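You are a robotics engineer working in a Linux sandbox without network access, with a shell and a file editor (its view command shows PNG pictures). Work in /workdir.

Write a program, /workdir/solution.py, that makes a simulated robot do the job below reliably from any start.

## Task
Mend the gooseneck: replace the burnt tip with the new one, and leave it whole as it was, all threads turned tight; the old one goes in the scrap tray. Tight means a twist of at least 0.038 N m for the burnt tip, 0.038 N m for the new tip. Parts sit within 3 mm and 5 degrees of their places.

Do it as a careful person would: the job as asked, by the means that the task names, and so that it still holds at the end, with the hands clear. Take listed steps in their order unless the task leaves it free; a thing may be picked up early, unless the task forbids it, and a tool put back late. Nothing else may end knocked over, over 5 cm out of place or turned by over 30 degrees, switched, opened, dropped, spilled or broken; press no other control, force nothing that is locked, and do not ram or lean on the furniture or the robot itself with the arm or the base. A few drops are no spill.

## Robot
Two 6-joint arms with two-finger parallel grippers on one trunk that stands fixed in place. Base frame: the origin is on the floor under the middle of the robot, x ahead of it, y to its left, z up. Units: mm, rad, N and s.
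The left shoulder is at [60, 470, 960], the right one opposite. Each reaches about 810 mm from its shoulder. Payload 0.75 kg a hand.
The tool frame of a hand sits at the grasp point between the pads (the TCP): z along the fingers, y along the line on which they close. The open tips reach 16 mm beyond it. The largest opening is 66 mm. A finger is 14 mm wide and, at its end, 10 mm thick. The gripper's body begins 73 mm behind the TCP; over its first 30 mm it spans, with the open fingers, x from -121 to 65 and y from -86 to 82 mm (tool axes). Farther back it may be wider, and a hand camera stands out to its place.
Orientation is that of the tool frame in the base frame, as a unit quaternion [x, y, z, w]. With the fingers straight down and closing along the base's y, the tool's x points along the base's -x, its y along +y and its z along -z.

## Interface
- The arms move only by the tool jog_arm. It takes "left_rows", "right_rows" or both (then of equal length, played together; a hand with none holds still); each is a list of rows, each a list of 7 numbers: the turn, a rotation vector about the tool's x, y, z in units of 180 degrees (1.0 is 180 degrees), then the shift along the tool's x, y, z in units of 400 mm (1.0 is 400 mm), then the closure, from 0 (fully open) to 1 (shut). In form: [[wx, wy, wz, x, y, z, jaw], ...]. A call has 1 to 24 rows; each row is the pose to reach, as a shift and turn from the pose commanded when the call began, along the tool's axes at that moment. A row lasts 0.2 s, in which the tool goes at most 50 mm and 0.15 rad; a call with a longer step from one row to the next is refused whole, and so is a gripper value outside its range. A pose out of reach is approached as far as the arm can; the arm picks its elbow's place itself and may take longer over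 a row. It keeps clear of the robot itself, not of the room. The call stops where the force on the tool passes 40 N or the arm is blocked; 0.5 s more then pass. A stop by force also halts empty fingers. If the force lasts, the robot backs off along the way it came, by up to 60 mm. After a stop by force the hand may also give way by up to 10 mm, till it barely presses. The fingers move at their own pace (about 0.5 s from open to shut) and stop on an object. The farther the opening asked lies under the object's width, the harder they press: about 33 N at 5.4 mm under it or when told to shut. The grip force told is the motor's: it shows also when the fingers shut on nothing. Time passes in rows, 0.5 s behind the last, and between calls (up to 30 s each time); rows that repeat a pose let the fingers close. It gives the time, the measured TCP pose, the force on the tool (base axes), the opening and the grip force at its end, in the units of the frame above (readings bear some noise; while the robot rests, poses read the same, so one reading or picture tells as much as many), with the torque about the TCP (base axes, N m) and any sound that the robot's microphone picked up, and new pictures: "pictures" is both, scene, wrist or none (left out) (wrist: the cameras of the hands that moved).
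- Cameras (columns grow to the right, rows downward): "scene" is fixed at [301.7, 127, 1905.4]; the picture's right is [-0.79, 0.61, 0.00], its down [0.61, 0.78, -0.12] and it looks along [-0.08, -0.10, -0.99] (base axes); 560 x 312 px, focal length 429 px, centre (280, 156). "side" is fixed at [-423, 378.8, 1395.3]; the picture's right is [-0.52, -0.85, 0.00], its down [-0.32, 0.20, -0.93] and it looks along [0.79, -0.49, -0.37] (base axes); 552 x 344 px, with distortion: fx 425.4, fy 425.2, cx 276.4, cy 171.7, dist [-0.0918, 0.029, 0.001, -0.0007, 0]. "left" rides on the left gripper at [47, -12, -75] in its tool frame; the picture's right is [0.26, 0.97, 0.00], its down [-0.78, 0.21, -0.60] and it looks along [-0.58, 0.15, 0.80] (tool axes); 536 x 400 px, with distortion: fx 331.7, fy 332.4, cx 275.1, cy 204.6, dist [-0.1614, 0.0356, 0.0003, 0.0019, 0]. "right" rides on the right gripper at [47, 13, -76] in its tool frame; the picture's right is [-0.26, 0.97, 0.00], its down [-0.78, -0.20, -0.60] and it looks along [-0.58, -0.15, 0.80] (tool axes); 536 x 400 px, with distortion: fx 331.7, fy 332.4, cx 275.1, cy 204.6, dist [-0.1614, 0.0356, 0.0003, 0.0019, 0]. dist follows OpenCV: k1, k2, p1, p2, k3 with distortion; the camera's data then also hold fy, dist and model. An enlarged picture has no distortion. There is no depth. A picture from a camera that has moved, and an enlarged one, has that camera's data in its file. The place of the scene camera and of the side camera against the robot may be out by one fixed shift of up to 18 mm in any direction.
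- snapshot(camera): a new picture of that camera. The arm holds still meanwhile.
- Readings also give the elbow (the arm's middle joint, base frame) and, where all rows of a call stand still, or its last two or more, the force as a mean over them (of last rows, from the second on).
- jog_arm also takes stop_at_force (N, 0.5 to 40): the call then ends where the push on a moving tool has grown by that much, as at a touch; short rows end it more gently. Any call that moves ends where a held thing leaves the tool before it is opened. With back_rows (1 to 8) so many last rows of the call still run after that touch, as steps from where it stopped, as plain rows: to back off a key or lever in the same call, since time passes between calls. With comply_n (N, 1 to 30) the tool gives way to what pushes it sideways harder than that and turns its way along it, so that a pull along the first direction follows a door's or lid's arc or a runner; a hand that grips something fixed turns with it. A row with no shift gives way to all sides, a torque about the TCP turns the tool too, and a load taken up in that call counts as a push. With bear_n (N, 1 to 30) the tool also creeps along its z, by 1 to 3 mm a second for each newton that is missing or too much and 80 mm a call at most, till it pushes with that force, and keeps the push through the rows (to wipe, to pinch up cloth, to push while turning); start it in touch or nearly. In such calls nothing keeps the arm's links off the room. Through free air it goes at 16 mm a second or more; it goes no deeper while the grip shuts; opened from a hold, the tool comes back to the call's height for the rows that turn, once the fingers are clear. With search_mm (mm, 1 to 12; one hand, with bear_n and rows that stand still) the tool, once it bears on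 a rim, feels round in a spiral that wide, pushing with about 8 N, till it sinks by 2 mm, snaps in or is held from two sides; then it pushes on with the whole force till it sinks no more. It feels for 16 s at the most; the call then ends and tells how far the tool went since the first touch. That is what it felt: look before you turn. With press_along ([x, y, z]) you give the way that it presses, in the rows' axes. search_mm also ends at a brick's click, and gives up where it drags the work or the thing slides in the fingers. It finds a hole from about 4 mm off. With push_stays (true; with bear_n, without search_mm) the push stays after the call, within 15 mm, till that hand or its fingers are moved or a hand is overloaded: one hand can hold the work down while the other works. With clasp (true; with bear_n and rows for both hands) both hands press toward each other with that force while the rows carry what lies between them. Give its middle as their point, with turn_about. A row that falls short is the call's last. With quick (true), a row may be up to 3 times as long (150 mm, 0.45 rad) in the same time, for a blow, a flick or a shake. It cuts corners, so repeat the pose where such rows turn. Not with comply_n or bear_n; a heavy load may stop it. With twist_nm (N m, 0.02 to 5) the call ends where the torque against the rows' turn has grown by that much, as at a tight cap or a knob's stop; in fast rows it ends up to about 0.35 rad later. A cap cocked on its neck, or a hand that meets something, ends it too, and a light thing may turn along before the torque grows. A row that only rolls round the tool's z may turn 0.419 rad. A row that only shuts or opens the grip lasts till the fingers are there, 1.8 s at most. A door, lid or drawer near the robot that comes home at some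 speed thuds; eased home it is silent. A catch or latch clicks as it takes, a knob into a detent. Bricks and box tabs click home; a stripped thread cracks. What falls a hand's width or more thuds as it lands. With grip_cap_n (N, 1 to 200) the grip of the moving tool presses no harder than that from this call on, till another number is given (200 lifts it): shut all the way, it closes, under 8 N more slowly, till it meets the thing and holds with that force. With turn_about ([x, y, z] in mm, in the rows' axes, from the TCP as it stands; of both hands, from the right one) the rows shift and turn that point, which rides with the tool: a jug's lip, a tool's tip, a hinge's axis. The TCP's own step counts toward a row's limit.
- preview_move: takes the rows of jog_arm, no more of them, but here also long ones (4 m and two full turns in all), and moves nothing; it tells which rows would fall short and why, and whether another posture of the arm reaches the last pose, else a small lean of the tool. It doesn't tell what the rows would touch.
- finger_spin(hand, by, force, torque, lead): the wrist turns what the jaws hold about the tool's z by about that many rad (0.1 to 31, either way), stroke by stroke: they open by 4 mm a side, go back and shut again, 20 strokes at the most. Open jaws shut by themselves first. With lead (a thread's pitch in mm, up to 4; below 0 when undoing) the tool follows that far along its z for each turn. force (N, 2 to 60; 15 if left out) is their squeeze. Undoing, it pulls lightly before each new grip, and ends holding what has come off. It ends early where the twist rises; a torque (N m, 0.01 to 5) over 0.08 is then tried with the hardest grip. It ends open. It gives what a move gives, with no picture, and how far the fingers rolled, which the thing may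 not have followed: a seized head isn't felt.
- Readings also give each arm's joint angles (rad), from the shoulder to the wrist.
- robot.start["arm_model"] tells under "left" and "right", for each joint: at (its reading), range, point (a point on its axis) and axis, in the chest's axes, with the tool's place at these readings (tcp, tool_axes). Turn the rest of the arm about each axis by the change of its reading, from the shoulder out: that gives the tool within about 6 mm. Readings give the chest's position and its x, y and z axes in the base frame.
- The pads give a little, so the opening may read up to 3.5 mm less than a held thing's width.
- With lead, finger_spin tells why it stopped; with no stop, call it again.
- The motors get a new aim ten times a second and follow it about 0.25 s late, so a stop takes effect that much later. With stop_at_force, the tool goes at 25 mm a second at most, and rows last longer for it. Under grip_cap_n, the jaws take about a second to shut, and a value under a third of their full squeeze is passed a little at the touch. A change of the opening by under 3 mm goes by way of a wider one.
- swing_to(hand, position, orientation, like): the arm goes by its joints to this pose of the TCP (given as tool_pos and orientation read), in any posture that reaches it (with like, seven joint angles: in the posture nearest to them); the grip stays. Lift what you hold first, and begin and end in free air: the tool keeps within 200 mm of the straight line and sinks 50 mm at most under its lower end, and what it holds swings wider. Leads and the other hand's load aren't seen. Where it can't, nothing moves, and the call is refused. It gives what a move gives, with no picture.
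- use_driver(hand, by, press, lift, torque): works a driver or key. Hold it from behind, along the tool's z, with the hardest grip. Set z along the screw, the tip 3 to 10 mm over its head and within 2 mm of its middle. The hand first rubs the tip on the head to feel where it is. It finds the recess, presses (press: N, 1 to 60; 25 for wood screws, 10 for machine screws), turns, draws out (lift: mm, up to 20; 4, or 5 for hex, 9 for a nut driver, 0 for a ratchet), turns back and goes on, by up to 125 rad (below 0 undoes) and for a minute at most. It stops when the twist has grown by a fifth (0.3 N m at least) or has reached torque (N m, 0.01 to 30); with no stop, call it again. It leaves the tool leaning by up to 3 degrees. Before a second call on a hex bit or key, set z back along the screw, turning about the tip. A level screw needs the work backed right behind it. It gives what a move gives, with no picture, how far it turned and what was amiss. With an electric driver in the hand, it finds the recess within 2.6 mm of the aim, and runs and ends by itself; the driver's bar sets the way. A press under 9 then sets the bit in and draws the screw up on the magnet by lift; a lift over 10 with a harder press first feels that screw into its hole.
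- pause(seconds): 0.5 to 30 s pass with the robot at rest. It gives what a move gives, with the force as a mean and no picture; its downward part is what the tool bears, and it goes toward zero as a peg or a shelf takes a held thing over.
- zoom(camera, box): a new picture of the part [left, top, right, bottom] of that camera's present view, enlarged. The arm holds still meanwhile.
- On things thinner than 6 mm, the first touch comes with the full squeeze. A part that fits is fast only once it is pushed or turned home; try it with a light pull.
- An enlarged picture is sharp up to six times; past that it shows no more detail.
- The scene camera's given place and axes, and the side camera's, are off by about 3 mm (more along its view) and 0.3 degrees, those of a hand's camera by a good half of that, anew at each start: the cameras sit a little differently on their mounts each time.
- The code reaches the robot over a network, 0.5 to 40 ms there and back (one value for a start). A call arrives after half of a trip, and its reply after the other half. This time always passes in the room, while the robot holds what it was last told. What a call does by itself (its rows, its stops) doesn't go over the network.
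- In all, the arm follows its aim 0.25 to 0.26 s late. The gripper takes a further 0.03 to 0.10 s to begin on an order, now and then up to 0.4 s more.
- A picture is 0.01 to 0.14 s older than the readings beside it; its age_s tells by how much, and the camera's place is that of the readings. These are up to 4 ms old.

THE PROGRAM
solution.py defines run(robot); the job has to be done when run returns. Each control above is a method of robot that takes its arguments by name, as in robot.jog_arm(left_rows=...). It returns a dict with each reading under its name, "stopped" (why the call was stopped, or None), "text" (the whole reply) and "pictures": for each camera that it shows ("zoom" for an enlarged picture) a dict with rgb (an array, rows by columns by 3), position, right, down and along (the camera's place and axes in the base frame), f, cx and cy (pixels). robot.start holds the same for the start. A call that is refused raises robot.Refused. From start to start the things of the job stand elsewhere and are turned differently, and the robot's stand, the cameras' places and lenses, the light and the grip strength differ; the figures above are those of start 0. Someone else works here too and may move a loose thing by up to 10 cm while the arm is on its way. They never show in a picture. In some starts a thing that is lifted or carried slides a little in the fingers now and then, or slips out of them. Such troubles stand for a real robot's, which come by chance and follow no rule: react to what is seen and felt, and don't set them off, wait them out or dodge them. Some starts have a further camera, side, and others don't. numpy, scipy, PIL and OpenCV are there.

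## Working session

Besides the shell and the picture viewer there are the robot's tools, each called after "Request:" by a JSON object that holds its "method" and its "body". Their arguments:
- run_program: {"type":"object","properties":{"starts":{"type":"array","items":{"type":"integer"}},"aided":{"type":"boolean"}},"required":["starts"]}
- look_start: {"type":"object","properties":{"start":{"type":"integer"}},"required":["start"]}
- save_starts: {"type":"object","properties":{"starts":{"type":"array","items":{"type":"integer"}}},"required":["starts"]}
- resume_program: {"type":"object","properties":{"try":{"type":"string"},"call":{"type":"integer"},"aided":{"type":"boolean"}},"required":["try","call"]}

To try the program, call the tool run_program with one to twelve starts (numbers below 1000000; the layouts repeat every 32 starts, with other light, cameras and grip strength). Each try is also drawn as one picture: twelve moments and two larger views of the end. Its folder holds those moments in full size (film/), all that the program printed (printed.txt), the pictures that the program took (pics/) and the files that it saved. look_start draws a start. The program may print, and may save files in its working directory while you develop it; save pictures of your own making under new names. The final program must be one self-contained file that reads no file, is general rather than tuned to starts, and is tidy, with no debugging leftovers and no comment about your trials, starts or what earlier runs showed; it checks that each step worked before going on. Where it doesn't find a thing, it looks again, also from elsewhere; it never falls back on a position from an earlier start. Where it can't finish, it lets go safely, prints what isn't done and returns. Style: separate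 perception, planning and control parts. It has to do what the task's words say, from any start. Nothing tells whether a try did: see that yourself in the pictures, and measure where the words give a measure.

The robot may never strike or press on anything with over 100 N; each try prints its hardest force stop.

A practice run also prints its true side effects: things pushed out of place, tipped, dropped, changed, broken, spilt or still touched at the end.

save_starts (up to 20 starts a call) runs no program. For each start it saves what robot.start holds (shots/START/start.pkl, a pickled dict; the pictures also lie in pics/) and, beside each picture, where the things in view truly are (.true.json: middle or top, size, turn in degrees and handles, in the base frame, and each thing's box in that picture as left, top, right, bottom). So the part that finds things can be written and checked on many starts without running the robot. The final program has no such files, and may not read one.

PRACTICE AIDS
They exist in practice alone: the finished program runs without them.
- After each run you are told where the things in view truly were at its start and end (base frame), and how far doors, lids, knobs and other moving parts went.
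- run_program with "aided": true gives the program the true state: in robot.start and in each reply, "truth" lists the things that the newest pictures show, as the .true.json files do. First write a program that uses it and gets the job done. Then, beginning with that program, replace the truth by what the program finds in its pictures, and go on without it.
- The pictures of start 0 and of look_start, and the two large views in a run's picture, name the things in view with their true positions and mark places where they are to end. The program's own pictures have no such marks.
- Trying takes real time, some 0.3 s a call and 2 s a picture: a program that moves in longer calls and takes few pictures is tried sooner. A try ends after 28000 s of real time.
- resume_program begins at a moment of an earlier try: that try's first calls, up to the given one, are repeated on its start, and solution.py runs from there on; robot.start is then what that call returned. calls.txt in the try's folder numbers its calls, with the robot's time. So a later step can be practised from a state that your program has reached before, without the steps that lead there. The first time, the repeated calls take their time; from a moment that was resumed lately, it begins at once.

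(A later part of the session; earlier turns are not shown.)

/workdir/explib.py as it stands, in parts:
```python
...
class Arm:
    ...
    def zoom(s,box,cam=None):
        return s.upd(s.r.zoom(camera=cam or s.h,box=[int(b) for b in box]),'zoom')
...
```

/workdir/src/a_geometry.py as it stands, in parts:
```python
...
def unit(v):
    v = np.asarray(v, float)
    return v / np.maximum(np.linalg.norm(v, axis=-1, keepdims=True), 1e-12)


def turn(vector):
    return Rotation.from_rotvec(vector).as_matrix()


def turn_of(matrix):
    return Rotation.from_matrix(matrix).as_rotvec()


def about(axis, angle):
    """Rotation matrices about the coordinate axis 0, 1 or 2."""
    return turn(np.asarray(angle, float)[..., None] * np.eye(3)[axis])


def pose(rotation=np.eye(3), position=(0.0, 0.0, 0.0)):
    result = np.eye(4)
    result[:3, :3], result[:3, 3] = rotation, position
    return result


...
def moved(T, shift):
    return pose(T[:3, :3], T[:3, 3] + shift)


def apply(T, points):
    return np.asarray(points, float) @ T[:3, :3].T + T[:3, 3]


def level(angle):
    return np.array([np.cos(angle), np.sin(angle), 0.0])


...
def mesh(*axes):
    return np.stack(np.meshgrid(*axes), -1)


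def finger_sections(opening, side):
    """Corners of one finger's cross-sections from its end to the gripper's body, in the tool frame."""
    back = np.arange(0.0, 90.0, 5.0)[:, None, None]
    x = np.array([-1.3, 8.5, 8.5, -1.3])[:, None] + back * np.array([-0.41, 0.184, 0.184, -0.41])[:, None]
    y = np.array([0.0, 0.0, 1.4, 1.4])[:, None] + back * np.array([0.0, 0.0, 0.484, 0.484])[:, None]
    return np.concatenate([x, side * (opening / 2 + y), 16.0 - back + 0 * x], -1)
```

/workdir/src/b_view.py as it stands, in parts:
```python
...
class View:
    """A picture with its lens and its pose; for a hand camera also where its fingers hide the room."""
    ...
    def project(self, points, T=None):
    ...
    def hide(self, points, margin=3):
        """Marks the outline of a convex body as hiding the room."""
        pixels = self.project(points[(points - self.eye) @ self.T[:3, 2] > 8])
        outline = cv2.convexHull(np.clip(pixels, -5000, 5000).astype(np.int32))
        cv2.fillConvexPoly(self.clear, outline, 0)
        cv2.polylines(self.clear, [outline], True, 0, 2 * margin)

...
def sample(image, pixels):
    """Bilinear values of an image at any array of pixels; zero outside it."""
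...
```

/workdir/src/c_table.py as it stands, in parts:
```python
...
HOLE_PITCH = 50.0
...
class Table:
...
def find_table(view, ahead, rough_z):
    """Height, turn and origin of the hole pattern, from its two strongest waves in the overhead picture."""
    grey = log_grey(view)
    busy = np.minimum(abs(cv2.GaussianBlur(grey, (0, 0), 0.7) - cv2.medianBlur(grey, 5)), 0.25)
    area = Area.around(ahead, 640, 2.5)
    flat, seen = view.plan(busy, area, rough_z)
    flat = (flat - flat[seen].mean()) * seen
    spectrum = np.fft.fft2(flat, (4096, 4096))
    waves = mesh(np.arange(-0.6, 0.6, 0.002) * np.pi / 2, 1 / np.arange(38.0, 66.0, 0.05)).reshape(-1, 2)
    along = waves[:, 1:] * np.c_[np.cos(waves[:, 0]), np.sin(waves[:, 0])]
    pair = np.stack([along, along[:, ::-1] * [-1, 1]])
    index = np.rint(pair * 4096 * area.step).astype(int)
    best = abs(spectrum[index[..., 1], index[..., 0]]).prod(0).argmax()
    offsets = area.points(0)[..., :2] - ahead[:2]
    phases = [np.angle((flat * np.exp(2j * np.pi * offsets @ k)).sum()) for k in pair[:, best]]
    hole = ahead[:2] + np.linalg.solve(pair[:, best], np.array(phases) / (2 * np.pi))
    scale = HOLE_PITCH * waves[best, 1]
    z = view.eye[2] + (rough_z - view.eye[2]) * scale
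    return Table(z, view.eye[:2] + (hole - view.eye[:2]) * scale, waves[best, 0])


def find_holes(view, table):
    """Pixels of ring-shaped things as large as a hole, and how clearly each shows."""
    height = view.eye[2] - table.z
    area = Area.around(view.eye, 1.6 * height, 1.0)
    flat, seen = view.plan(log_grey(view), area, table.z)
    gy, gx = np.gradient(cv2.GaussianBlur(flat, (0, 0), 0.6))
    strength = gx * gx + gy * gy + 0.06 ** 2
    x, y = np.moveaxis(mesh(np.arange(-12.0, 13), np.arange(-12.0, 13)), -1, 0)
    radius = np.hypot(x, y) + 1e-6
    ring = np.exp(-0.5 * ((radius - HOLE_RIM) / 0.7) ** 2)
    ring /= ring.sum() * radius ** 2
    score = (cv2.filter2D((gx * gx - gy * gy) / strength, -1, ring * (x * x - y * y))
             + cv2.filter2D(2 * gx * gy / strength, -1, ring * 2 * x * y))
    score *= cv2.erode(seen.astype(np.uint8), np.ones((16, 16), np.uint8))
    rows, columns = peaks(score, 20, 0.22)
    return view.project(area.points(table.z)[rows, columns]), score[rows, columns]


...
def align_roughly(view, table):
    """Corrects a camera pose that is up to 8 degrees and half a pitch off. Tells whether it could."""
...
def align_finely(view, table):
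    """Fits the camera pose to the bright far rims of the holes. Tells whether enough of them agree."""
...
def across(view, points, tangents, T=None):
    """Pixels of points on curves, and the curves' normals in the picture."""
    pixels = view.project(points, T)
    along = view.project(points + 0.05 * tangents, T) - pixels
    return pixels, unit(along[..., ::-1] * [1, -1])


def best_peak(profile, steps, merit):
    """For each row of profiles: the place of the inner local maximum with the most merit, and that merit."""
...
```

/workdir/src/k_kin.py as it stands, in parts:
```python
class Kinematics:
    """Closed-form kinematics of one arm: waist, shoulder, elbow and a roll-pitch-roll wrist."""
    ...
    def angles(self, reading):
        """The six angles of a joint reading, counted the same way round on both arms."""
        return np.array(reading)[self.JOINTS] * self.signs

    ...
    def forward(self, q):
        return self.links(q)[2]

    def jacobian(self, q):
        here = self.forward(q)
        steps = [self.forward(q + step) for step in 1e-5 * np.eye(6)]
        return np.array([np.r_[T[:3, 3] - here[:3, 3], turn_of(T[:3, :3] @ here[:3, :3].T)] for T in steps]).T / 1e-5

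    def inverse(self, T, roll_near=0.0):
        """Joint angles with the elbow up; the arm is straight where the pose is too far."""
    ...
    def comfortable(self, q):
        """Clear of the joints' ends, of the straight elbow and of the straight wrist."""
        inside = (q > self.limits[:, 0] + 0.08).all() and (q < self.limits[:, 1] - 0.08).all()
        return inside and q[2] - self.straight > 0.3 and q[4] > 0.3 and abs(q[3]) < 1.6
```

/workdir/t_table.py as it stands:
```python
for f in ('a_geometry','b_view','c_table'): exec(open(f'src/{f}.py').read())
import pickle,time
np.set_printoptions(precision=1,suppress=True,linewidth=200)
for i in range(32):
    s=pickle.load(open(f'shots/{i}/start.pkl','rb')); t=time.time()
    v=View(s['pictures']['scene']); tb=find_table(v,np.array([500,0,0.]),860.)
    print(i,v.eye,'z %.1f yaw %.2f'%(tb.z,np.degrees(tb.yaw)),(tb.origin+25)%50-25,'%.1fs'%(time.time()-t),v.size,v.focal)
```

```bash
cd /workdir; python3 - <<'EOF'
s=open('src/c_table.py').read()
a=s.index('    spectrum = np.fft'); b=s.index('def find_holes')
s=s[:a]+'''    xs, ys = (np.arange(low, high, area.step) - middle for low, high, middle in zip(area.low, area.high, ahead))

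    def waves(yaws, pitches):
        k = 2j * np.pi * np.stack([np.cos(yaws), np.sin(yaws)]) / pitches
        return np.array([((np.exp(np.outer(ky, ys)) @ flat) * np.exp(np.outer(kx, xs))).sum(1)
                         for kx, ky in (k, (-k[1], k[0]))])

    yaw, pitch = 0.0, 52.0
    for yaw_span, pitch_span, count in ((np.pi / 4, 12, 60), (0.04, 0.6, 15), (0.006, 0.1, 9)):
        options = mesh(yaw + np.linspace(-yaw_span, yaw_span, count),
                       pitch + np.linspace(-pitch_span, pitch_span, count)).reshape(-1, 2)
        sums = waves(*options.T)
        best = abs(sums).prod(0).argmax()
        yaw, pitch = options[best]
    hole = ahead[:2] + about(2, yaw)[:2, :2] @ np.angle(sums[:, best]) * pitch / (2 * np.pi)
    scale = HOLE_PITCH / pitch
    return Table(view.eye[2] + (rough_z - view.eye[2]) * scale, view.eye[:2] + (hole - view.eye[:2]) * scale, yaw)


'''+s[b:]
open('src/c_table.py','w').write(s)
EOF
python3 t_table.py | awk '{print $1,$(NF-11),$(NF-10),$(NF-9),$(NF-8),$(NF-7),$(NF-6),$(NF-5),$(NF-4)}' | column -c 200
cat > src/d_edges.py <<'EOF'
# ======================================================================================================
# Perception: fitting outlines to edges
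# ======================================================================================================

class Edges:
    """Colour gradients of a view."""

    def __init__(self, view, blur=0.8):
        tones = cv2.GaussianBlur(np.sqrt(view.rgb + 4) * 16, (0, 0), blur)
        self.dx, self.dy = cv2.Sobel(tones, cv2.CV_32F, 1, 0) / 8, cv2.Sobel(tones, cv2.CV_32F, 0, 1) / 8

    def profile(self, pixels, normals, steps):
        """Strength of edges that lie across the normals, at the given steps along them."""
        at = pixels[:, None] + steps[:, None] * normals[:, None]
        dx, dy = sample(self.dx, at), sample(self.dy, at)
        nx, ny = normals[:, None, :1], normals[:, None, 1:]
        crossing = np.sqrt(((dx * nx + dy * ny) ** 2).mean(-1))
        return np.maximum(crossing - np.sqrt(((dx * ny - dy * nx) ** 2).mean(-1)), 0)

    def nearest(self, pixels, normals, span):
        """Offset of the likeliest edge within span pixels of each point, and its weight."""
        steps = np.linspace(-span, span, max(13, int(4 * span) + 1))
        profile = self.profile(pixels, normals, steps)
        inner = profile[:, 1:-1]
        return best_peak(profile, steps, inner / (inner + 2) * np.exp(-0.5 * (steps[1:-1] / span) ** 2))


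def finger_edges(opening):
    """Points and tangents of those edges of the two fingers that the hand camera sees."""
    outer, inner, flank = np.array([[0.182, 0.484, -1], [0.184, 0.113, -1], [-0.409, 0.113, -1]])
    a, b, c, d = np.array([[8.47, -0.09, 15.8], [-1.27, -0.27, 15.33], [8.55, 1.36, 15.82], [2.09, 1.77, -1.74]])
    lines = [(c, c + 28 * outer), (a, a + 34 * inner), (a, b), (b, b + 40 * flank),
             (d, d + 20 * inner), (d, d + 24 * flank)]
    runs = [np.linspace(p, q, int(np.linalg.norm(q - p)) + 2)[1:-1] for p, q in lines]
    points = np.concatenate(runs) + [0, opening / 2, 0]
    tangents = np.concatenate([unit(np.gradient(run, axis=0)) for run in runs])
    return np.r_[points, points * [1, -1, 1]], np.r_[tangents, tangents * [1, -1, 1]]


def find_mount(view, rough, opening):
    """The hand camera's pose in the tool frame, from how it sees the open fingers."""
    points, tangents = finger_edges(opening)
    edges = Edges(view)
    pixels, normals = across(view, points, tangents, rough)
    slopes = np.array([((view.project(points, moved(rough, step)) - pixels) * normals).sum(1) for step in np.eye(3)])
    profile = edges.profile(pixels, normals, np.arange(-40, 40.1, 0.5))[::2]
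    shifts = mesh(np.arange(-6, 6.1, 0.25), np.arange(-6, 6.1, 0.25), np.arange(-7, 7.1, 0.5)).reshape(-1, 3)
    shifts = shifts @ rough[:3, :3].T
    index = np.clip(np.rint((shifts @ slopes[:, ::2] + 40) * 2).astype(np.int16), 0, profile.shape[1] - 1)
    mount = moved(rough, shifts[(profile / (profile + 3))[np.arange(len(profile)), index].mean(1).argmax()])
    for span in (3, 2, 2):
        pixels, normals = across(view, points, tangents, mount)
        offset, weight = edges.nearest(pixels, normals, span)
        fit = least_squares(lambda x: weight * (((view.project(points, moved(mount, x)) - pixels) * normals).sum(1)
                                                - offset), np.zeros(3), loss="cauchy", f_scale=0.4)
        mount = moved(mount, fit.x)
    return mount
EOF
cat > src/m_hand.py <<'EOF'
# ======================================================================================================
# Control: one arm with its gripper and camera
# ======================================================================================================

FULL_OPENING = 66.0


class Hand:
    """Moves one arm through its joint friction and keeps track of where its tool truly is."""

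    def __init__(self, robot, side, table):
        self.robot, self.side, self.table = robot, side, table
        self.kin = Kinematics(robot.start, side)
        self.errors = np.zeros(9)                      # true minus read: six joint angles, then the base's place
        self.doubt = np.diag(np.array([0.02, 0.02, 0.025, 0.015, 0.045, 0.015, 12, 12, 12]) ** 2)
        self.sag = np.array([0, 15, 10, 0, -1, 0]) * 1e-3
        self.slack = np.array([2.7, 10, 8, 1.5, 3, 3]) * 1e-3
        self.closure = 0.0
        self.located = False
        self.sounds = []
        self.read(robot.start)
        self.looked_at = self.reading_q
        self.aim = self.reading_q - self.sag
        view = View(robot.start["pictures"][side])
        self.mount = find_mount(view, inverse(self.kin.forward(self.reading_q)) @ view.T, self.opening)

    def read(self, reply):
        self.reading_q = self.kin.angles(reply[self.side + "_joint angles"])
        self.opening = reply[self.side + "_gripper_width"]
        self.force = np.array(reply[self.side + "_wrist_force"])
        self.torque = np.array(reply[self.side + "_wrist_torque"])
        self.stopped = reply.get("stopped")
        if reply.get("heard"):
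            self.sounds.append(str(reply["heard"]))
        return reply

    @property
    def q(self):
        return self.reading_q + self.errors[:6]

    @property
    def tool(self):
        return self.pose_at(self.q)

    def pose_at(self, q):
        return moved(self.kin.forward(q), self.errors[6:])

    def joints_for(self, T, roll_near=0.0):
        return self.kin.inverse(moved(T, -self.errors[6:]), roll_near)

    def picture(self, picture):
        view = View(picture, self.tool @ self.mount)
        for side in (-1, 1):
            view.hide(apply(self.tool, finger_sections(self.opening, side).reshape(-1, 3)))
        return view

    def look(self):
        """Takes a picture and, where it shows enough of the table, corrects the tool's pose by it."""
        view = self.picture(self.read(self.robot.snapshot(camera=self.side))["pictures"][self.side])
        expected = view.T
        view.aligned = self.located and align_finely(view, self.table)
        if not view.aligned:
            view.T = expected
            view.aligned = align_roughly(view, self.table) and align_finely(view, self.table)
        if view.aligned:
            self.learn(view.T @ inverse(self.mount))
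        else:
            view.T = expected
        return view

    def learn(self, seen):
        """Kalman update of the reading errors by a measured tool pose."""
        travel = np.linalg.norm((self.reading_q - self.looked_at)[:3]) + 0.3 * np.linalg.norm((self.reading_q - self.looked_at)[3:5])
        self.doubt += np.diag(np.r_[np.full(6, 0.0006 + 0.006 * travel), np.full(3, 0.05 + travel)] ** 2)
        prior = self.errors
        for _ in range(3):
            H = np.c_[self.kin.jacobian(self.q), np.eye(6, 3)]
            miss = np.r_[seen[:3, 3] - self.tool[:3, 3], turn_of(seen[:3, :3] @ self.tool[:3, :3].T)]
            gain = self.doubt @ H.T @ np.linalg.inv(H @ self.doubt @ H.T + np.diag([0.05] * 3 + [2e-4] * 3) ** 2)
            self.errors = prior + gain @ (miss + H @ (self.errors - prior))
        self.doubt = (np.eye(9) - gain @ H) @ self.doubt
        self.looked_at, self.located = self.reading_q, True

    def send(self, aims, **options):
        """Plays motor aims as rows; steps too long for a row are split."""
        steps, last = [], self.aim
        for aim in aims:
            step = inverse(self.kin.forward(last)) @ self.kin.forward(aim)
            limit = 0.14 if (aim - last)[:5].any() else 0.4
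            count = int(max(np.linalg.norm(step[:3, 3]) / 44, np.linalg.norm(turn_of(step[:3, :3])) / limit,
                            abs(aim - last).max() / 0.4)) + 1
            steps += list(np.linspace(last, aim, count + 1)[1:])
            last = aim
        for first in range(0, len(steps), 24):
            start = inverse(self.kin.forward(self.aim))
            shifts = [start @ self.kin.forward(aim) for aim in steps[first:first + 24]]
            rows = [[*map(float, turn_of(T[:3, :3]) / np.pi), *map(float, T[:3, 3] / 400), self.closure] for T in shifts]
            self.read(self.robot.jog_arm(**{self.side + "_rows": rows}, **options))
            self.aim = steps[first:first + 24][-1]
            if self.stopped:
                self.aim = self.reading_q - self.sag
                return

    def follow(self, path, rest=True, **options):
        """Leads the joints along a path, aiming ahead of each by its friction."""
        anchor, heading, aims = self.q, np.zeros(6), []
        for q in path:
            moving = abs(q - anchor) > 0.0008
            heading, anchor = np.where(moving, np.sign(q - anchor), heading), np.where(moving, q, anchor)
            aims.append(q - self.errors[:6] - self.sag + heading * self.slack)
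        if rest:
            aims += [aims[-1], aims[-1], aims[-1] - heading * self.slack]
        self.send(aims, **options)
        return heading

    def line(self, goal, pace=25.0):
        start, q, path = self.tool, self.q, []
        spin, shift = turn_of(goal[:3, :3] @ start[:3, :3].T), goal[:3, 3] - start[:3, 3]
        count = int(max(np.linalg.norm(shift) / pace, np.linalg.norm(spin) / 0.1)) + 1
        for share in np.linspace(0, 1, count + 1)[1:]:
            q = self.joints_for(pose(turn(spin * share) @ start[:3, :3], start[:3, 3] + shift * share), q[5])
            path.append(q)
        return path

    def grip(self, opening, **options):
        self.closure = float(np.clip(1 - opening / FULL_OPENING, 0, 1))
        self.send([self.aim], **options)
EOF
cat > build.py <<'EOF'
import glob
open('/workdir/sol.py','w').write('\n\n'.join(open(f).read() for f in sorted(glob.glob('/workdir/src/*.py'))))
EOF
cat > dev.py <<'EOF'
import pickle,numpy as np
np.set_printoptions(precision=1,suppress=True,linewidth=220)
class Logged:
    def __init__(s,robot):
        s._r=robot; s.start=robot.start; s.Refused=robot.Refused; s.log=[('start',{},robot.start)]
    def __getattr__(s,name):
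        def f(**kw):
            r=getattr(s._r,name)(**kw); s.log.append((name,kw,r)); return r
        return f
    def save(s): pickle.dump(s.log,open('log.pkl','wb'))
EOF
python3 build.py
cat > solution.py <<'EOF'
import sys; sys.path.insert(0,'/workdir')
from sol import *
from dev import *
def run(robot):
    robot=Logged(robot)
    try: go(robot)
    finally: robot.save()
def jmove(h,q):
    n=int(abs(q-h.q).max()/0.08)+1
    path=list(np.linspace(h.q,q,n+1)[1:]); hd=h.follow(path); e=h.q-q; h.sag+=np.clip(e,-.015,.015)*(hd!=0); print('jmove err',e*1e3,h.stopped)
def go(robot):
    tb=find_table(View(robot.start['pictures']['scene']),np.array([500,0,0.]),860.)
    H={s:Hand(robot,s,tb) for s in ('left','right')}
    for s,h in H.items(): jmove(h,np.array([0,-0.33,1.59,0,1.9,0]))
    th={t['name']:t for t in robot.start['truth']} if isinstance(robot.start['truth'],list) else None
    r=robot.snapshot(camera='scene')
    th={t['name']:t for t in r['truth']}
    n=np.array(th['push-on nozzle']['centre']); v=View(r['pictures']['scene'])
    px=v.project([[n[0]+a,n[1]+b,850] for a,b in((-170,-200),(-170,320),(250,-200),(250,320))])
    lo=np.clip(px.min(0),0,v.size); hi=np.clip(px.max(0),0,v.size); robot.zoom(camera='scene',box=[int(x) for x in (*lo,*hi)])
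    h=H['right' if n[1]<=0 else 'left']
    az=np.arctan2(*(n-h.kin.shoulder)[1::-1])
    for k,(back,daz,z) in enumerate(((130,0,1130),(130,0.9,1100),(130,-0.9,1100))):
        p=n-level(az+daz)*back; p[2]=z
        T=pose(about(2,az+daz)@about(1,np.pi+0.15),p); q=h.joints_for(T); print(q,h.kin.comfortable(q))
        jmove(h,q); P=h.tool; v=h.look(); print('look',v.aligned,getattr(v,'quality',0),h.tool[:3,3]-P[:3,3],h.errors[:6]*1e3,h.errors[6:])
    p=n-level(az)*40; p[2]=1050; T=pose(about(2,az)@about(1,np.pi-0.1),p); jmove(h,h.joints_for(T)); P=h.tool
    v=h.look(); print('look',v.aligned,getattr(v,'quality',0),h.tool[:3,3]-P[:3,3],h.errors[:6]*1e3,h.errors[6:])
    rng=np.random.default_rng(1)
    for k in range(14):
        G=moved(T,rng.normal(size=3)*(1.2 if k<10 else 8)); path=h.line(G); q0=h.q; hd=h.follow(path); e=h.q-path[-1]; q1=h.q
        h.read(robot.pause(seconds=1.0))
        print('small want',(path[-1]-q0)*1e3,'err',e*1e3,'creep',(h.q-q1)*1e3,'mm',h.tool[:3,3]-G[:3,3])
    path=h.line(moved(T,[0,0,30]),pace=5); h.follow(path,stop_at_force=0.5); print('stop',h.stopped,h.tool[:3,3]-T[:3,3])
    h.read(robot.pause(seconds=1.0)); print(h.tool[:3,3]-T[:3,3]); h.send([h.aim]); print(h.tool[:3,3]-T[:3,3])
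    for d in (20,0,-10):
        G=moved(T,[0,0,d]); path=h.line(G); h.follow(path); print('after',(h.q-path[-1])*1e3,h.tool[:3,3]-G[:3,3])
EOF
```

```text
bash: column: command not found
```

Request:
{"method": "run_program", "body": {"starts": [32,38,49,40], "aided": true}}

```text
start 32: the program crashed; ended at 12 s after 6 calls; force stops 0; side effects: none; picture: runs/016_start32/film.png
truly, at the start (base frame, mm): new tip middle [254.0, 51.0, 868.0], turned -151.0 degrees; push-on nozzle middle [350.0, 0.0, 975.0], turned -90.0 degrees; burnt tip middle [350.0, 0.0, 986.0], turned -90.0 degrees; scrap top [374.0, 188.0, 854.0], turned -68.0 degrees; scrap tray middle [374.0, 188.0, 862.0], turned -68.0 degrees; wire brush middle [560.0, 50.0, 870.0], turned -85.0 degrees; steel test strip middle [575.0, 300.0, 853.0], turned -95.0 degrees
truly, at the end (base frame, mm): new tip middle [254.0, 51.0, 868.0], turned -151.0 degrees; push-on nozzle middle [350.0, 0.0, 975.0], turned -90.0 degrees; burnt tip middle [350.0, 0.0, 986.0], turned -90.0 degrees; scrap top [374.0, 188.0, 854.0], turned -68.0 degrees; wire brush middle [560.0, 50.0, 870.0], turned -85.0 degrees; scrap tray middle [374.0, 188.0, 862.0], turned -68.0 degrees; steel test strip middle [580.0, 460.0, 853.0], turned -87.0 degrees; steel test strip middle [575.0, 300.0, 853.0], turned -95.0 degrees
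jmove err [-9. -5. -7.  3.  4. -5.] None
jmove err [  2. -10.   3.  -2.  -1.   0.] None
[1.  0.4 0.8 0.  2.1 0. ] False
jmove err [  3.1  19.1 -10.3   2.    1.6   3. ] None
Traceback (most recent call last):
  File "solution.py", line 6, in run
    try: go(robot)
         ~~^^^^^^^
  File "solution.py", line 26, in go
    jmove(h,q); P=h.tool; v=h.look(); print('look',v.aligned,getattr(v,'quality',0),h.tool[:3,3]-P[:3,3],h.errors[:6]*1e3,h.errors[6:])
                            ~~~~~~^^
  File "/workdir/sol.py", line 524, in look
    view = self.picture(self.read(self.robot.snapshot(camera=self.side))["pictures"][self.side])
                        ~~~~~~~~~^^^^^^^^^^^^^^^^^^^^^^^^^^^^^^^^^^^^^^^
  File "/workdir/sol.py", line 493, in read
    self.reading_q = self.kin.angles(reply[self.side + "_joint angles"])
                                     ~~~~~^^^^^^^^^^^^^^^^^^^^^^^^^^^^^
KeyError: 'right_joint angles'

start 38: the program crashed; ended at 8 s after 6 calls; force stops 0; side effects: none; picture: runs/016_start38/film.png
truly, at the start (base frame, mm): new tip middle [260.0, -92.0, 855.0], turned 92.0 degrees; push-on nozzle middle [350.0, -150.0, 975.0], turned -90.0 degrees; scrap top [452.0, -187.0, 854.0], turned -140.0 degrees; scrap tray middle [452.0, -187.0, 862.0], turned -140.0 degrees; steel test strip middle [580.0, 310.0, 853.0], turned -87.0 degrees; wire brush middle [560.0, -100.0, 870.0], turned -85.0 degrees
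truly, at the end (base frame, mm): new tip middle [260.0, -92.0, 855.0], turned 92.0 degrees; push-on nozzle middle [350.0, -150.0, 975.0], turned -90.0 degrees; burnt tip middle [350.0, -150.0, 986.0], turned -90.0 degrees; scrap top [452.0, -187.0, 854.0], turned -140.0 degrees; scrap tray middle [452.0, -187.0, 862.0], turned -140.0 degrees; wire brush middle [560.0, -100.0, 870.0], turned -85.0 degrees; steel test strip middle [580.0, 310.0, 853.0], turned -87.0 degrees
jmove err [ 2.  5.  3.  0. -3.  2.] None
jmove err [10. -9.  5.  0.  2. 10.] None
[ 0.8 -0.1  1.4 -0.   1.9  0. ] True
jmove err [-14.2  10.4   1.2   3.   -2.1 -14. ] None
Traceback (most recent call last):
  File "solution.py", line 6, in run
    try: go(robot)
         ~~^^^^^^^
  File "solution.py", line 26, in go
    jmove(h,q); P=h.tool; v=h.look(); print('look',v.aligned,getattr(v,'quality',0),h.tool[:3,3]-P[:3,3],h.errors[:6]*1e3,h.errors[6:])
                            ~~~~~~^^
  File "/workdir/sol.py", line 524, in look
    view = self.picture(self.read(self.robot.snapshot(camera=self.side))["pictures"][self.side])
                        ~~~~~~~~~^^^^^^^^^^^^^^^^^^^^^^^^^^^^^^^^^^^^^^^
  File "/workdir/sol.py", line 493, in read
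    self.reading_q = self.kin.angles(reply[self.side + "_joint angles"])
                                     ~~~~~^^^^^^^^^^^^^^^^^^^^^^^^^^^^^
KeyError: 'right_joint angles'

start 49: the program crashed; ended at 10 s after 6 calls; force stops 0; side effects: none; picture: runs/016_start49/film.png
truly, at the start (base frame, mm): new tip middle [346.0, -203.0, 856.0], turned -175.0 degrees; push-on nozzle middle [350.0, -150.0, 975.0], turned -90.0 degrees; scrap top [444.0, -40.0, 854.0], turned -115.0 degrees; scrap tray middle [444.0, -40.0, 862.0], turned -115.0 degrees; wire brush middle [560.0, -100.0, 870.0], turned -85.0 degrees; steel test strip middle [580.0, 310.0, 853.0], turned -87.0 degrees
truly, at the end (base frame, mm): new tip middle [346.0, -203.0, 856.0], turned -175.0 degrees; push-on nozzle middle [350.0, -150.0, 975.0], turned -90.0 degrees; burnt tip middle [350.0, -150.0, 986.0], turned -90.0 degrees; scrap top [444.0, -40.0, 854.0], turned -115.0 degrees; scrap tray middle [444.0, -40.0, 862.0], turned -115.0 degrees; wire brush middle [560.0, -100.0, 870.0], turned -85.0 degrees; steel test strip middle [580.0, 310.0, 853.0], turned -87.0 degrees
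jmove err [ 2.  5.  2. -2.  1.  0.] None
jmove err [12. -7. -3. -7.  1. 12.] None
[ 0.8 -0.1  1.4  0.   1.9  0. ] True
jmove err [-12.7   7.5   7.2   9.   -2.3 -17. ] None
Traceback (most recent call last):
  File "solution.py", line 6, in run
    try: go(robot)
         ~~^^^^^^^
  File "solution.py", line 26, in go
    jmove(h,q); P=h.tool; v=h.look(); print('look',v.aligned,getattr(v,'quality',0),h.tool[:3,3]-P[:3,3],h.errors[:6]*1e3,h.errors[6:])
                            ~~~~~~^^
  File "/workdir/sol.py", line 524, in look
    view = self.picture(self.read(self.robot.snapshot(camera=self.side))["pictures"][self.side])
                        ~~~~~~~~~^^^^^^^^^^^^^^^^^^^^^^^^^^^^^^^^^^^^^^^
  File "/workdir/sol.py", line 493, in read
    self.reading_q = self.kin.angles(reply[self.side + "_joint angles"])
                                     ~~~~~^^^^^^^^^^^^^^^^^^^^^^^^^^^^^
KeyError: 'right_joint angles'

start 40: the program crashed; ended at 10 s after 6 calls; force stops 0; side effects: none; picture: runs/016_start40/film.png
truly, at the start (base frame, mm): new tip middle [347.0, -25.0, 868.0], turned -117.0 degrees; push-on nozzle middle [400.0, 50.0, 975.0], turned -90.0 degrees; scrap top [511.0, 195.0, 854.0], turned -78.0 degrees; scrap tray middle [511.0, 195.0, 862.0], turned -78.0 degrees
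truly, at the end (base frame, mm): new tip middle [347.0, -25.0, 868.0], turned -117.0 degrees; push-on nozzle middle [400.0, 50.0, 975.0], turned -90.0 degrees; burnt tip middle [400.0, 50.0, 986.0], turned -90.0 degrees; scrap top [511.0, 195.0, 854.0], turned -78.0 degrees; scrap tray middle [511.0, 195.0, 862.0], turned -78.0 degrees; wire brush middle [610.0, 100.0, 870.0], turned -85.0 degrees
jmove err [-2. -5. -9.  7.  6. -3.] None
jmove err [0. 5. 0. 2. 1. 3.] None
[-0.9  0.4  0.9  0.   2.1  0. ] True
jmove err [-3.5 11.   6.  -5.  -2.6  5. ] None
Traceback (most recent call last):
  File "solution.py", line 6, in run
    try: go(robot)
         ~~^^^^^^^
  File "solution.py", line 26, in go
    jmove(h,q); P=h.tool; v=h.look(); print('look',v.aligned,getattr(v,'quality',0),h.tool[:3,3]-P[:3,3],h.errors[:6]*1e3,h.errors[6:])
                            ~~~~~~^^
  File "/workdir/sol.py", line 524, in look
    view = self.picture(self.read(self.robot.snapshot(camera=self.side))["pictures"][self.side])
                        ~~~~~~~~~^^^^^^^^^^^^^^^^^^^^^^^^^^^^^^^^^^^^^^^
  File "/workdir/sol.py", line 493, in read
    self.reading_q = self.kin.angles(reply[self.side + "_joint angles"])
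                                     ~~~~~^^^^^^^^^^^^^^^^^^^^^^^^^^^^^
KeyError: 'left_joint angles'
```

```bash
cd /workdir; sed -i 's/self.picture(self.read(self.robot.snapshot(camera=self.side))\["pictures"\]/self.picture(self.robot.snapshot(camera=self.side)["pictures"]/' src/m_hand.py; python3 build.py; python3 - <<'EOF'
s=open('solution.py').read()
s=s.replace("e=h.q-q; h.sag+=np.clip(e,-.015,.015)*(hd!=0); print('jmove err',e*1e3,h.stopped)","e=h.q-q; h.read(h.robot.pause(seconds=1.)); e2=h.q-q; h.sag+=np.clip(e2,-.015,.015)*(hd!=0)*[0,1,1,0,0,0]; print('jmove',hd,'err',e*1e3,e2*1e3,h.stopped)")
open('solution.py','w').write(s)
EOF
```

```text
(no output)
```

Request:
{"method": "run_program", "body": {"starts": [32,38,49,40], "aided": true}}

```text
start 32: the program ran to its end; ended at 86 s after 53 calls; force stops 0; side effects: none; picture: runs/017_start32/film.png
truly, at the start (base frame, mm): new tip middle [254.0, 51.0, 868.0], turned -151.0 degrees; push-on nozzle middle [350.0, 0.0, 975.0], turned -90.0 degrees; burnt tip middle [350.0, 0.0, 986.0], turned -90.0 degrees; scrap top [374.0, 188.0, 854.0], turned -68.0 degrees; scrap tray middle [374.0, 188.0, 862.0], turned -68.0 degrees; wire brush middle [560.0, 50.0, 870.0], turned -85.0 degrees; steel test strip middle [575.0, 300.0, 853.0], turned -95.0 degrees
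truly, at the end (base frame, mm): new tip middle [254.0, 51.0, 868.0], turned -151.0 degrees; push-on nozzle middle [350.0, 0.0, 975.0], turned -90.0 degrees; burnt tip middle [350.0, 0.0, 986.0], turned -90.0 degrees; scrap top [374.0, 188.0, 854.0], turned -68.0 degrees; wire brush middle [560.0, 50.0, 870.0], turned -85.0 degrees; scrap tray middle [374.0, 188.0, 862.0], turned -68.0 degrees; steel test strip middle [580.0, 460.0, 853.0], turned -87.0 degrees; steel test strip middle [575.0, 300.0, 853.0], turned -95.0 degrees
ve [-1. -1.  1. -1. -1. -1.] err [ 1.6  2.4 14.1 -2.1  0.4  4.2] [ 1.6  2.4 14.1 -2.1  2.4  3.2] None
look True (np.int64(520), 841, np.float64(0.09238803746173194)) [-0.  -0.6 -0.4] [  4.5  -5.9   3.2 -14.    0.2  15.6] [-10.9   6.1   0.5]
small want [  0.4  10.3 -38.1  -0.5  13.   -2.2] err [-0.4 -5.3 -3.9  2.5  2.  -1.8] creep [ 0.  0.  1.  0. -1.  0.] mm [-0.4 -0.1  3.6]
small want [ 3.9  0.3 10.7 -2.9 -3.9  5.2] err [-1.9 -2.3 -1.7 -0.1 -2.1 -1.2] creep [0. 0. 2. 0. 0. 0.] mm [ 0.9 -0.4  1.1]
small want [-0.1  3.1 -1.3  0.3  2.3 -0.8] err [ 0.1 -3.1  1.3 -0.3 -0.3  0.8] creep [ 0.  0. -2.  0.  0.  0.] mm [-0.  -0.1  1.8]
small want [-2.5  3.3 -0.3  0.6  1.2 -3.2] err [ 0.5 -3.3  2.3  0.4  0.8  1.2] creep [0. 0. 0. 0. 0. 0.] mm [-0.7 -0.5  0.9]
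small want [ 1.3 -2.3 11.3 -0.6 -8.8  0.6] err [-1.3 -2.7  2.7 -0.4 -0.2 -0.6] creep [ 0.  0. -5.  0.  5.  2.] mm [ 0.2 -1.1  2. ]
small want [-1.1  8.4 -8.   0.7 -0.2 -3.8] err [  1.1  -3.4 -12.    0.3   6.2   1.8] creep [0. 0. 0. 0. 0. 2.] mm [-0.5  0.5  5.4]
small want [ 1.3 -2.4 20.4 -0.6 -8.8 -1.4] err [-1.3  2.4 -2.4  0.6 -0.2 -0.6] creep [ 2.  0. -2. -1.  5.  0.] mm [-0.3  0.1  0.1]
small want [  0.3   8.5 -17.9   0.3   6.5   1.6] err [-0.3 -8.5 -3.1 -0.3  4.5 -1.6] creep [0. 0. 0. 0. 0. 0.] mm [-0.5 -1.2  5.2]
small want [  1.1 -17.1  50.6   0.2 -26.3   2.3] err [ -1.1   8.1 -13.6  -0.2   6.3  -0.3] creep [ 0. -1.  2.  0.  0.  0.] mm [ 1.1  0.6 -0.1]
small want [ -0.8  11.4 -20.9   0.4   7.6  -1.5] err [  0.8   0.6 -16.1   0.6  10.4   1.5] creep [0. 0. 0. 0. 0. 0.] mm [-0.3  0.5  4.6]
small want [-40.4   7.8  13.3   3.4 -15.7 -40.6] err [ 3.4 -0.8 -1.3  0.6 -2.3  3.6] creep [ 0. -2.  0.  0.  0.  0.] mm [-1.3  1.4  1.9]
small want [  13.6   76.7 -153.7   -2.3   83.2   13.6] err [  7.4 -11.7  12.7  -4.7  -9.2   2.4] creep [0. 0. 0. 2. 0. 0.] mm [-3.2  1.2  2.4]
small want [   6.2 -133.5  245.     1.3 -103.3   10.5] err [ 2.8 -1.5  6.  -1.3 -5.7 -3.5] creep [ 0. -1.  2.  0.  0.  0.] mm [-1.1  0.4 -1.2]
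small want [ -7.5  23.7 -19.5   1.8  -4.   -1.2] err [ 3.5 -9.7  5.5 -1.8 -6.  -2.8] creep [0. 0. 0. 0. 0. 0.] mm [-1.5  0.4  3.3]
stop stopped in row 2 (right hand): the force on the tool changed by as much as was asked; the commanded pose now lies on the row's line, as far along as the tool got [-0.2 -8.9 -0. ]
[-0.2 -8.9 -0.9]
[-0.2 -8.9 -0.9]
after [ 2.   6.2 -1.8 -0.6 -3.6  2.4] [ 0.1  1.8 -2.6]
after [ 2.  21.5 -4.9 -0.5 -2.7  2.6] [ 0.9  3.1 -9.5]
after [ 2.  11.8  1.4 -0.5 -5.4  0.7] [ 0.2  2.  -6.4]

start 38: the program ran to its end; ended at 83 s after 53 calls; force stops 0; side effects: none; picture: runs/017_start38/film.png
truly, at the start (base frame, mm): new tip middle [260.0, -92.0, 855.0], turned 92.0 degrees; push-on nozzle middle [350.0, -150.0, 975.0], turned -90.0 degrees; scrap top [452.0, -187.0, 854.0], turned -140.0 degrees; scrap tray middle [452.0, -187.0, 862.0], turned -140.0 degrees; steel test strip middle [580.0, 310.0, 853.0], turned -87.0 degrees; wire brush middle [560.0, -100.0, 870.0], turned -85.0 degrees
truly, at the end (base frame, mm): new tip middle [260.0, -92.0, 855.0], turned 92.0 degrees; push-on nozzle middle [350.0, -150.0, 975.0], turned -90.0 degrees; burnt tip middle [350.0, -150.0, 986.0], turned -90.0 degrees; scrap top [452.0, -187.0, 854.0], turned -140.0 degrees; scrap tray middle [452.0, -187.0, 862.0], turned -140.0 degrees; wire brush middle [560.0, -100.0, 870.0], turned -85.0 degrees; steel test strip middle [580.0, 310.0, 853.0], turned -87.0 degrees; steel test strip middle [575.0, 150.0, 853.0], turned -95.0 degrees
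.7 -10.3   8.5  24.9  36.4  47.6] [ 7.1 -7.  -4.4]
jmove [-1. -1.  1. -1. -1. -1.] err [-8.6  7.3 -5.1  6.6 -2.2 -5.2] [-7.6  7.3 -5.1  4.6 -2.2 -5.2] None
look True (np.int64(493), 899, np.float64(0.10712641970842607)) [ 0.3 -0.  -0.8] [-13.6  -8.2   9.8  25.1  33.9  46.4] [ 7.2 -7.4 -4. ]
small want [ 9.3 -5.2 -1.5 -4.9  5.8  8.3] err [-7.3 -1.8 -1.5  3.9  1.2 -5.3] creep [0. 0. 1. 0. 0. 0.] mm [ 1.4 -1.6  0.8]
small want [11.5 -2.2  5.  -4.3 -1.7  9.5] err [-6.5  0.2 -1.   4.3  1.7 -3.5] creep [0. 0. 0. 0. 0. 0.] mm [ 1.2 -1.2  0.2]
small want [ 3.9  0.8  0.1 -4.1 -1.8  0.9] err [-3.9 -0.8 -0.1  4.1 -0.2 -0.9] creep [ 0.  0. -2.  0.  0.  0.] mm [ 0.8 -0.2  1. ]
small want [ 0.7  1.2  0.8 -3.8  1.  -2.3] err [-0.7 -1.2 -0.8  3.8  3.   2.3] creep [0. 0. 0. 0. 0. 0.] mm [-0.7 -0.1  0.7]
small want [ 2.8 -2.   8.9 -4.  -7.9 -0.1] err [-2.8  2.  -3.9  4.   1.9  0.1] creep [ 0. -1.  2.  0.  0.  0.] mm [ 0.3 -0.1  0.2]
small want [ 0.   3.1 -3.9 -3.7 -0.1 -3. ] err [-1.  -3.1 -1.1  3.7  0.1 -1. ] creep [0. 0. 0. 0. 0. 0.] mm [-0.3  0.1  1.6]
small want [ 3.8 -1.4  5.5 -4.  -0.   3.8] err [-3.8  1.4 -3.5  4.   2.  -3.8] creep [0. 0. 0. 0. 0. 0.] mm [ 0.8 -0.1  0.5]
small want [ 5.8  4.6 -8.  -4.2  3.4  5.8] err [-4.8 -4.6  4.   4.2 -3.4 -1.8] creep [0. 0. 0. 0. 0. 0.] mm [ 0.4 -1.1  0.6]
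small want [  4.1 -11.4  20.6  -4.1  -5.1   1.1] err [-4.1  2.4 -2.6  4.1  2.1 -1.1] creep [0. 0. 1. 0. 0. 0.] mm [ 0.7 -0.4 -0.5]
small want [  2.9  10.  -15.3  -4.    2.4  -0.1] err [-0.9 -1.   0.3 -0.  -1.4  1.1] creep [ 0.  0.  0.  0. -1.  0.] mm [0.5 0.  0.3]
small want [-50.1  17.5 -10.    5.1  -4.4 -52.4] err [-6.9  3.5 -4.   3.9 -1.6 -3.6] creep [ 0. -2.  0.  0.  0.  0.] mm [ 2.3 -0.5  0.7]
small want [ 33.1  32.2 -66.7  -6.5  38.6  29.9] err [-0.1  0.8 -8.3  4.5  5.4 -1.9] creep [0. 0. 1. 0. 0. 0.] mm [-0.4  0.9  1.9]
small want [  8.2 -92.9 135.2  -5.3 -41.3  10.1] err [-3.2  3.9 -7.2  3.3  4.3 -4.1] creep [0. 0. 0. 0. 0. 0.] mm [1.1 0.4 0.7]
small want [ -0.9  16.1   5.7  -2.9 -22.8   0. ] err [-4.1 -4.1  1.3  2.9  5.8 -6. ] creep [ 0.  0.  0.  0. -2.  0.] mm [-0.2 -1.7  1.1]
stop stopped in row 2 (right hand): the force on the tool changed by as much as was asked; the commanded pose now lies on the row's line, as far along as the tool got [  1.4 -10.7  -0.7]
[  1.7 -10.4  -0.6]
[  1.7 -10.4  -0.6]
after [ -4.4   4.3  14.3   4.8 -11.6  -5.2] [ 0.7 -0.4 -6. ]
after [-4.4  5.6  5.   4.8 -7.6 -4.4] [ 1.2  0.3 -3.6]
after [-4.4  4.5  7.9  4.8 -8.5 -2.5] [ 0.8 -0.2 -4.1]

start 49: the program ran to its end; ended at 85 s after 53 calls; force stops 0; side effects: none; picture: runs/017_start49/film.png
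truly, at the start (base frame, mm): new tip middle [346.0, -203.0, 856.0], turned -175.0 degrees; push-on nozzle middle [350.0, -150.0, 975.0], turned -90.0 degrees; scrap top [444.0, -40.0, 854.0], turned -115.0 degrees; scrap tray middle [444.0, -40.0, 862.0], turned -115.0 degrees; wire brush middle [560.0, -100.0, 870.0], turned -85.0 degrees; steel test strip middle [580.0, 310.0, 853.0], turned -87.0 degrees
truly, at the end (base frame, mm): new tip middle [346.0, -203.0, 856.0], turned -175.0 degrees; push-on nozzle middle [350.0, -150.0, 975.0], turned -90.0 degrees; burnt tip middle [350.0, -150.0, 986.0], turned -90.0 degrees; scrap top [444.0, -40.0, 854.0], turned -115.0 degrees; scrap tray middle [444.0, -40.0, 862.0], turned -115.0 degrees; wire brush middle [560.0, -100.0, 870.0], turned -85.0 degrees; steel test strip middle [580.0, 310.0, 853.0], turned -87.0 degrees
.2   0.8  59.7  -2.5 -31.2] [-3.9 11.6  2.2]
jmove [-1. -1.  1. -1. -1. -1.] err [-3.9 -1.5  0.5  2.7  1.4  0.3] [-3.9 -1.5  0.5  0.7  1.4  0.3] None
look True (np.int64(457), 886, np.float64(0.11003446566698057)) [-0.  -0.6  0.3] [-18.4  -0.4   0.6  60.7  -2.2 -32.7] [-4.1 11.1  2.6]
small want [ 6.5  5.7 -6.1 -1.9 -0.9  2.9] err [-3.5 -0.7  0.1  1.9 -1.1  0.1] creep [0. 0. 0. 0. 0. 0.] mm [ 0.8 -0.6  0.3]
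small want [ 7.6 -3.6  4.7 -2.3  0.6  4. ] err [-5.6  3.6 -0.7  2.3 -0.6 -2. ] creep [ 2. -2.  0.  0.  0.  0.] mm [ 0.9 -0.3 -0.4]
small want [ 1.  -0.4 -0.4 -2.1  0.5 -0.6] err [-1.   0.4  0.4  2.1 -2.5  0.6] creep [0. 0. 0. 0. 0. 0.] mm [ 0.3  0.3 -0.2]
small want [-2.2  0.3 -2.  -1.8  3.4 -3.8] err [-3.8 -0.3 -3.  -5.2  1.6 -1.2] creep [0. 0. 0. 0. 0. 0.] mm [ 2.  -1.5  1. ]
small want [ 5.8 -3.  11.1  5.  -6.4  3.2] err [-3.8  1.  -1.1  2.  -0.6 -0.2] creep [0. 0. 2. 0. 0. 0.] mm [ 0.8 -0.7 -0.6]
small want [ 1.1  3.3 -6.8 -1.7  2.3 -2.5] err [ 0.9 -3.3  2.8 -5.3  1.7  0.5] creep [ 0.  0. -1.  0.  0.  0.] mm [-0.2 -1.2  0.6]
small want [ 1.7 -1.4  2.7  5.  -1.6  2.1] err [-1.7 -1.6  2.3 -5.  -2.4 -0.1] creep [0. 0. 0. 0. 0. 0.] mm [ 1.1 -1.2 -0.1]
small want [  4.    7.3 -13.3   4.8   7.7   2.4] err [ 1.  -4.3  8.3 -4.8 -0.7  4.6] creep [ 0.  0. -2.  0.  0.  0.] mm [-0.7 -1.5 -0.3]
small want [ -2.4 -11.4  17.6   5.   -7.5  -6.1] err [ 2.4 -0.6  1.4 -5.  -0.5  6.1] creep [0. 0. 0. 0. 0. 0.] mm [-0.1 -0.2 -0.2]
small want [ -3.1  12.9 -17.9   5.    4.8  -6.7] err [ 3.1 -0.9  3.9 -5.   2.2  6.7] creep [ 0.  0. -2.  0.  0.  0.] mm [-0.8 -0.5 -0.3]
small want [-53.9  21.1 -15.9  10.1  -8.2 -58.1] err [  1.9   5.9 -10.1  -6.1   6.2   6.1] creep [ 0. -2.  2.  0.  0.  0.] mm [0.9 0.2 0.9]
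small want [ 25.9  26.7 -58.2   3.3  29.3  22.3] err [ 2.1 -2.7 -1.8 -3.3  1.7  3.7] creep [0. 0. 0. 0. 2. 0.] mm [-0.6 -0.3  1.6]
small want [  2.1 -88.4 126.9   2.9 -37.7   0.2] err [ 0.9  3.4 -2.9 -2.9  0.7 -0.2] creep [0. 0. 0. 0. 0. 0.] mm [ 0.7  0.4 -0.4]
small want [ -4.2  17.2   1.    3.3 -19.4  -3.1] err [ 2.2 -0.2  1.  -3.3  0.4  1.1] creep [ 0.  0.  2.  0. -2.  0.] mm [-0.4 -0.1 -0.8]
stop stopped in row 2 (right hand): the force on the tool changed by as much as was asked; the commanded pose now lies on the row's line, as far along as the tool got [ 1.5 -8.9 -2.6]
[ 1.5 -8.9 -2.6]
[ 1.7 -8.7 -3.6]
after [ 2.6  8.1  6.8 -1.2 -2.6  8. ] [-0.5  0.6 -5.2]
after [-0.4  7.5  6.8 -1.2 -6.  -0.8] [ 0.6  0.  -5. ]
after [-0.4  5.6  0.7 -1.2 -3.1  1.3] [ 0.9  0.4 -2.4]

start 40: the program ran to its end; ended at 82 s after 53 calls; force stops 0; side effects: none; picture: runs/017_start40/film.png
truly, at the start (base frame, mm): new tip middle [347.0, -25.0, 868.0], turned -117.0 degrees; push-on nozzle middle [400.0, 50.0, 975.0], turned -90.0 degrees; scrap top [511.0, 195.0, 854.0], turned -78.0 degrees; scrap tray middle [511.0, 195.0, 862.0], turned -78.0 degrees
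truly, at the end (base frame, mm): new tip middle [347.0, -25.0, 868.0], turned -117.0 degrees; push-on nozzle middle [400.0, 50.0, 975.0], turned -90.0 degrees; burnt tip middle [400.0, 50.0, 986.0], turned -90.0 degrees; scrap top [511.0, 195.0, 854.0], turned -78.0 degrees; scrap tray middle [511.0, 195.0, 862.0], turned -78.0 degrees; wire brush middle [610.0, 100.0, 870.0], turned -85.0 degrees; steel test strip middle [625.0, 350.0, 853.0], turned -95.0 degrees
truly, parts that move: torch trigger slides from 0 (shut) to 3 (open) mm: -0 at the start, -0 to -0 on the way, -0 at the end
1.  -59.8  -6.  -32.2] [1.2 5.8 4. ]
jmove [-1. -1.  1. -1. -1. -1.] err [-1.6  0.8  6.1 -1.7 -0.4 -3.8] [-1.6  0.8  6.1 -1.7 -2.4 -3.8] None
look True (np.int64(372), 847, np.float64(0.10316038911614346)) [-0.3  0.3  0.5] [ 20.4  -1.5   1.6 -61.8  -4.8 -30.9] [1.5 6.  3.9]
small want [ 2.8 -1.6 -4.6  3.6  1.5  3.8] err [ 1.2  0.6 -2.4  2.4  1.5 -1.8] creep [-2.  0.  0.  0.  0.  0.] mm [ 0.1 -0.1  0.4]
small want [-2.2 -6.6 11.7 -2.1 -4.8 -1.3] err [-0.8  4.6 -6.7  2.1 -0.2 -3.7] creep [ 0.  0.  2.  0. -3.  0.] mm [ 1.1 -1.4 -0.8]
small want [ 1.8 -0.6 -1.5 -2.2  5.4  4.7] err [-1.8  0.6 -0.5  2.2 -2.4 -3.7] creep [ 0.  0.  3.  0. -5.  0.] mm [ 0.4 -1.2 -0.9]
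small want [  2.5   4.9 -12.1  -2.3  11.6   4.5] err [ 0.5 -4.9 -1.9  0.3  0.4 -2.5] creep [ 0.  0. -1.  0.  0.  0.] mm [0.2 0.2 3.4]
small want [-2.8  1.3 12.9 -0.  -6.8  0.2] err [-0.2 -1.3 -0.9  0.  -5.2 -0.2] creep [0. 0. 0. 0. 0. 0.] mm [ 0.6 -0.9  1. ]
small want [ 3.1  5.2 -6.2 -0.3  8.4  3.1] err [ 3.9 -5.2  4.2 -1.7 -6.4  3.9] creep [0. 0. 0. 0. 0. 0.] mm [1.4 0.9 1.4]
small want [-7.   1.9 -0.1  2.   5.5 -7. ] err [ 0.  -1.9  0.1  0.  -0.5  0. ] creep [ 0.  0. -2.  0.  0.  0.] mm [ 0.1 -0.2  1.6]
small want [ 3.4 -2.3  4.7 -0.4  1.9  3.3] err [ 1.6  0.3 -2.7  0.4 -1.9  1.7] creep [0. 0. 0. 0. 0. 0.] mm [ 1.2 -0.1  0.7]
small want [-11.3   4.3  -0.    0.6   0.1 -11.2] err [ 0.3 -0.3 -5.  -0.6  1.9  1.2] creep [0. 0. 0. 0. 1. 0.] mm [ 0.1 -0.1  1.7]
small want [ 7.4 -0.7  5.1 -0.2 -2.   6.4] err [ 3.6  0.7 -7.1  0.2  4.   2.6] creep [0. 0. 0. 0. 0. 0.] mm [1.7 0.9 1.8]
small want [  12.4   86.6 -127.4   -1.8   43.1   13.2] err [  1.6 -10.6  -3.6  -0.2   0.9   3.8] creep [ 0.  0. -1.  0.  2.  0.] mm [0.1 1.2 6.9]
small want [ 15.6 -39.5  60.8  -1.5  -8.9  13.2] err [ 1.4  3.5 -5.8  1.5 -2.1 -1.2] creep [ 0.  0.  2.  0. -2.  0.] mm [ 1.9 -0.6 -0.5]
small want [-57.3   0.7  10.2   4.1  -6.5 -54. ] err [ 0.3 -0.7 -6.2 -2.1  3.5 -0. ] creep [ 0.  0.  1.  0. -5.  0.] mm [ 0.4 -1.   2. ]
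small want [ 11.9  -3.   34.3   0.9 -24.   12. ] err [ 3.1 -1.   6.7  2.1 -4.  -0. ] creep [ 0. -2. -2.  0.  0.  0.] mm [1.5 1.4 0.1]
stop stopped in row 1 (left hand): the force on the tool changed by as much as was asked; the commanded pose now lies on the row's line, as far along as the tool got [ 2.6 -8.8 -5.3]
[ 2.7 -9.2 -5.2]
[ 2.7 -9.2 -5.2]
after [-3.9  7.4  2.3  2.2 -8.  -4. ] [ 0.1 -2.6 -4.3]
after [-3.9 11.5 -2.3  2.2 -6.5 -1.9] [ 0.4 -3.  -4.9]
after [ -3.9  10.2   3.7   2.2 -11.3  -3.8] [ 0.3 -2.8 -6.1]
```

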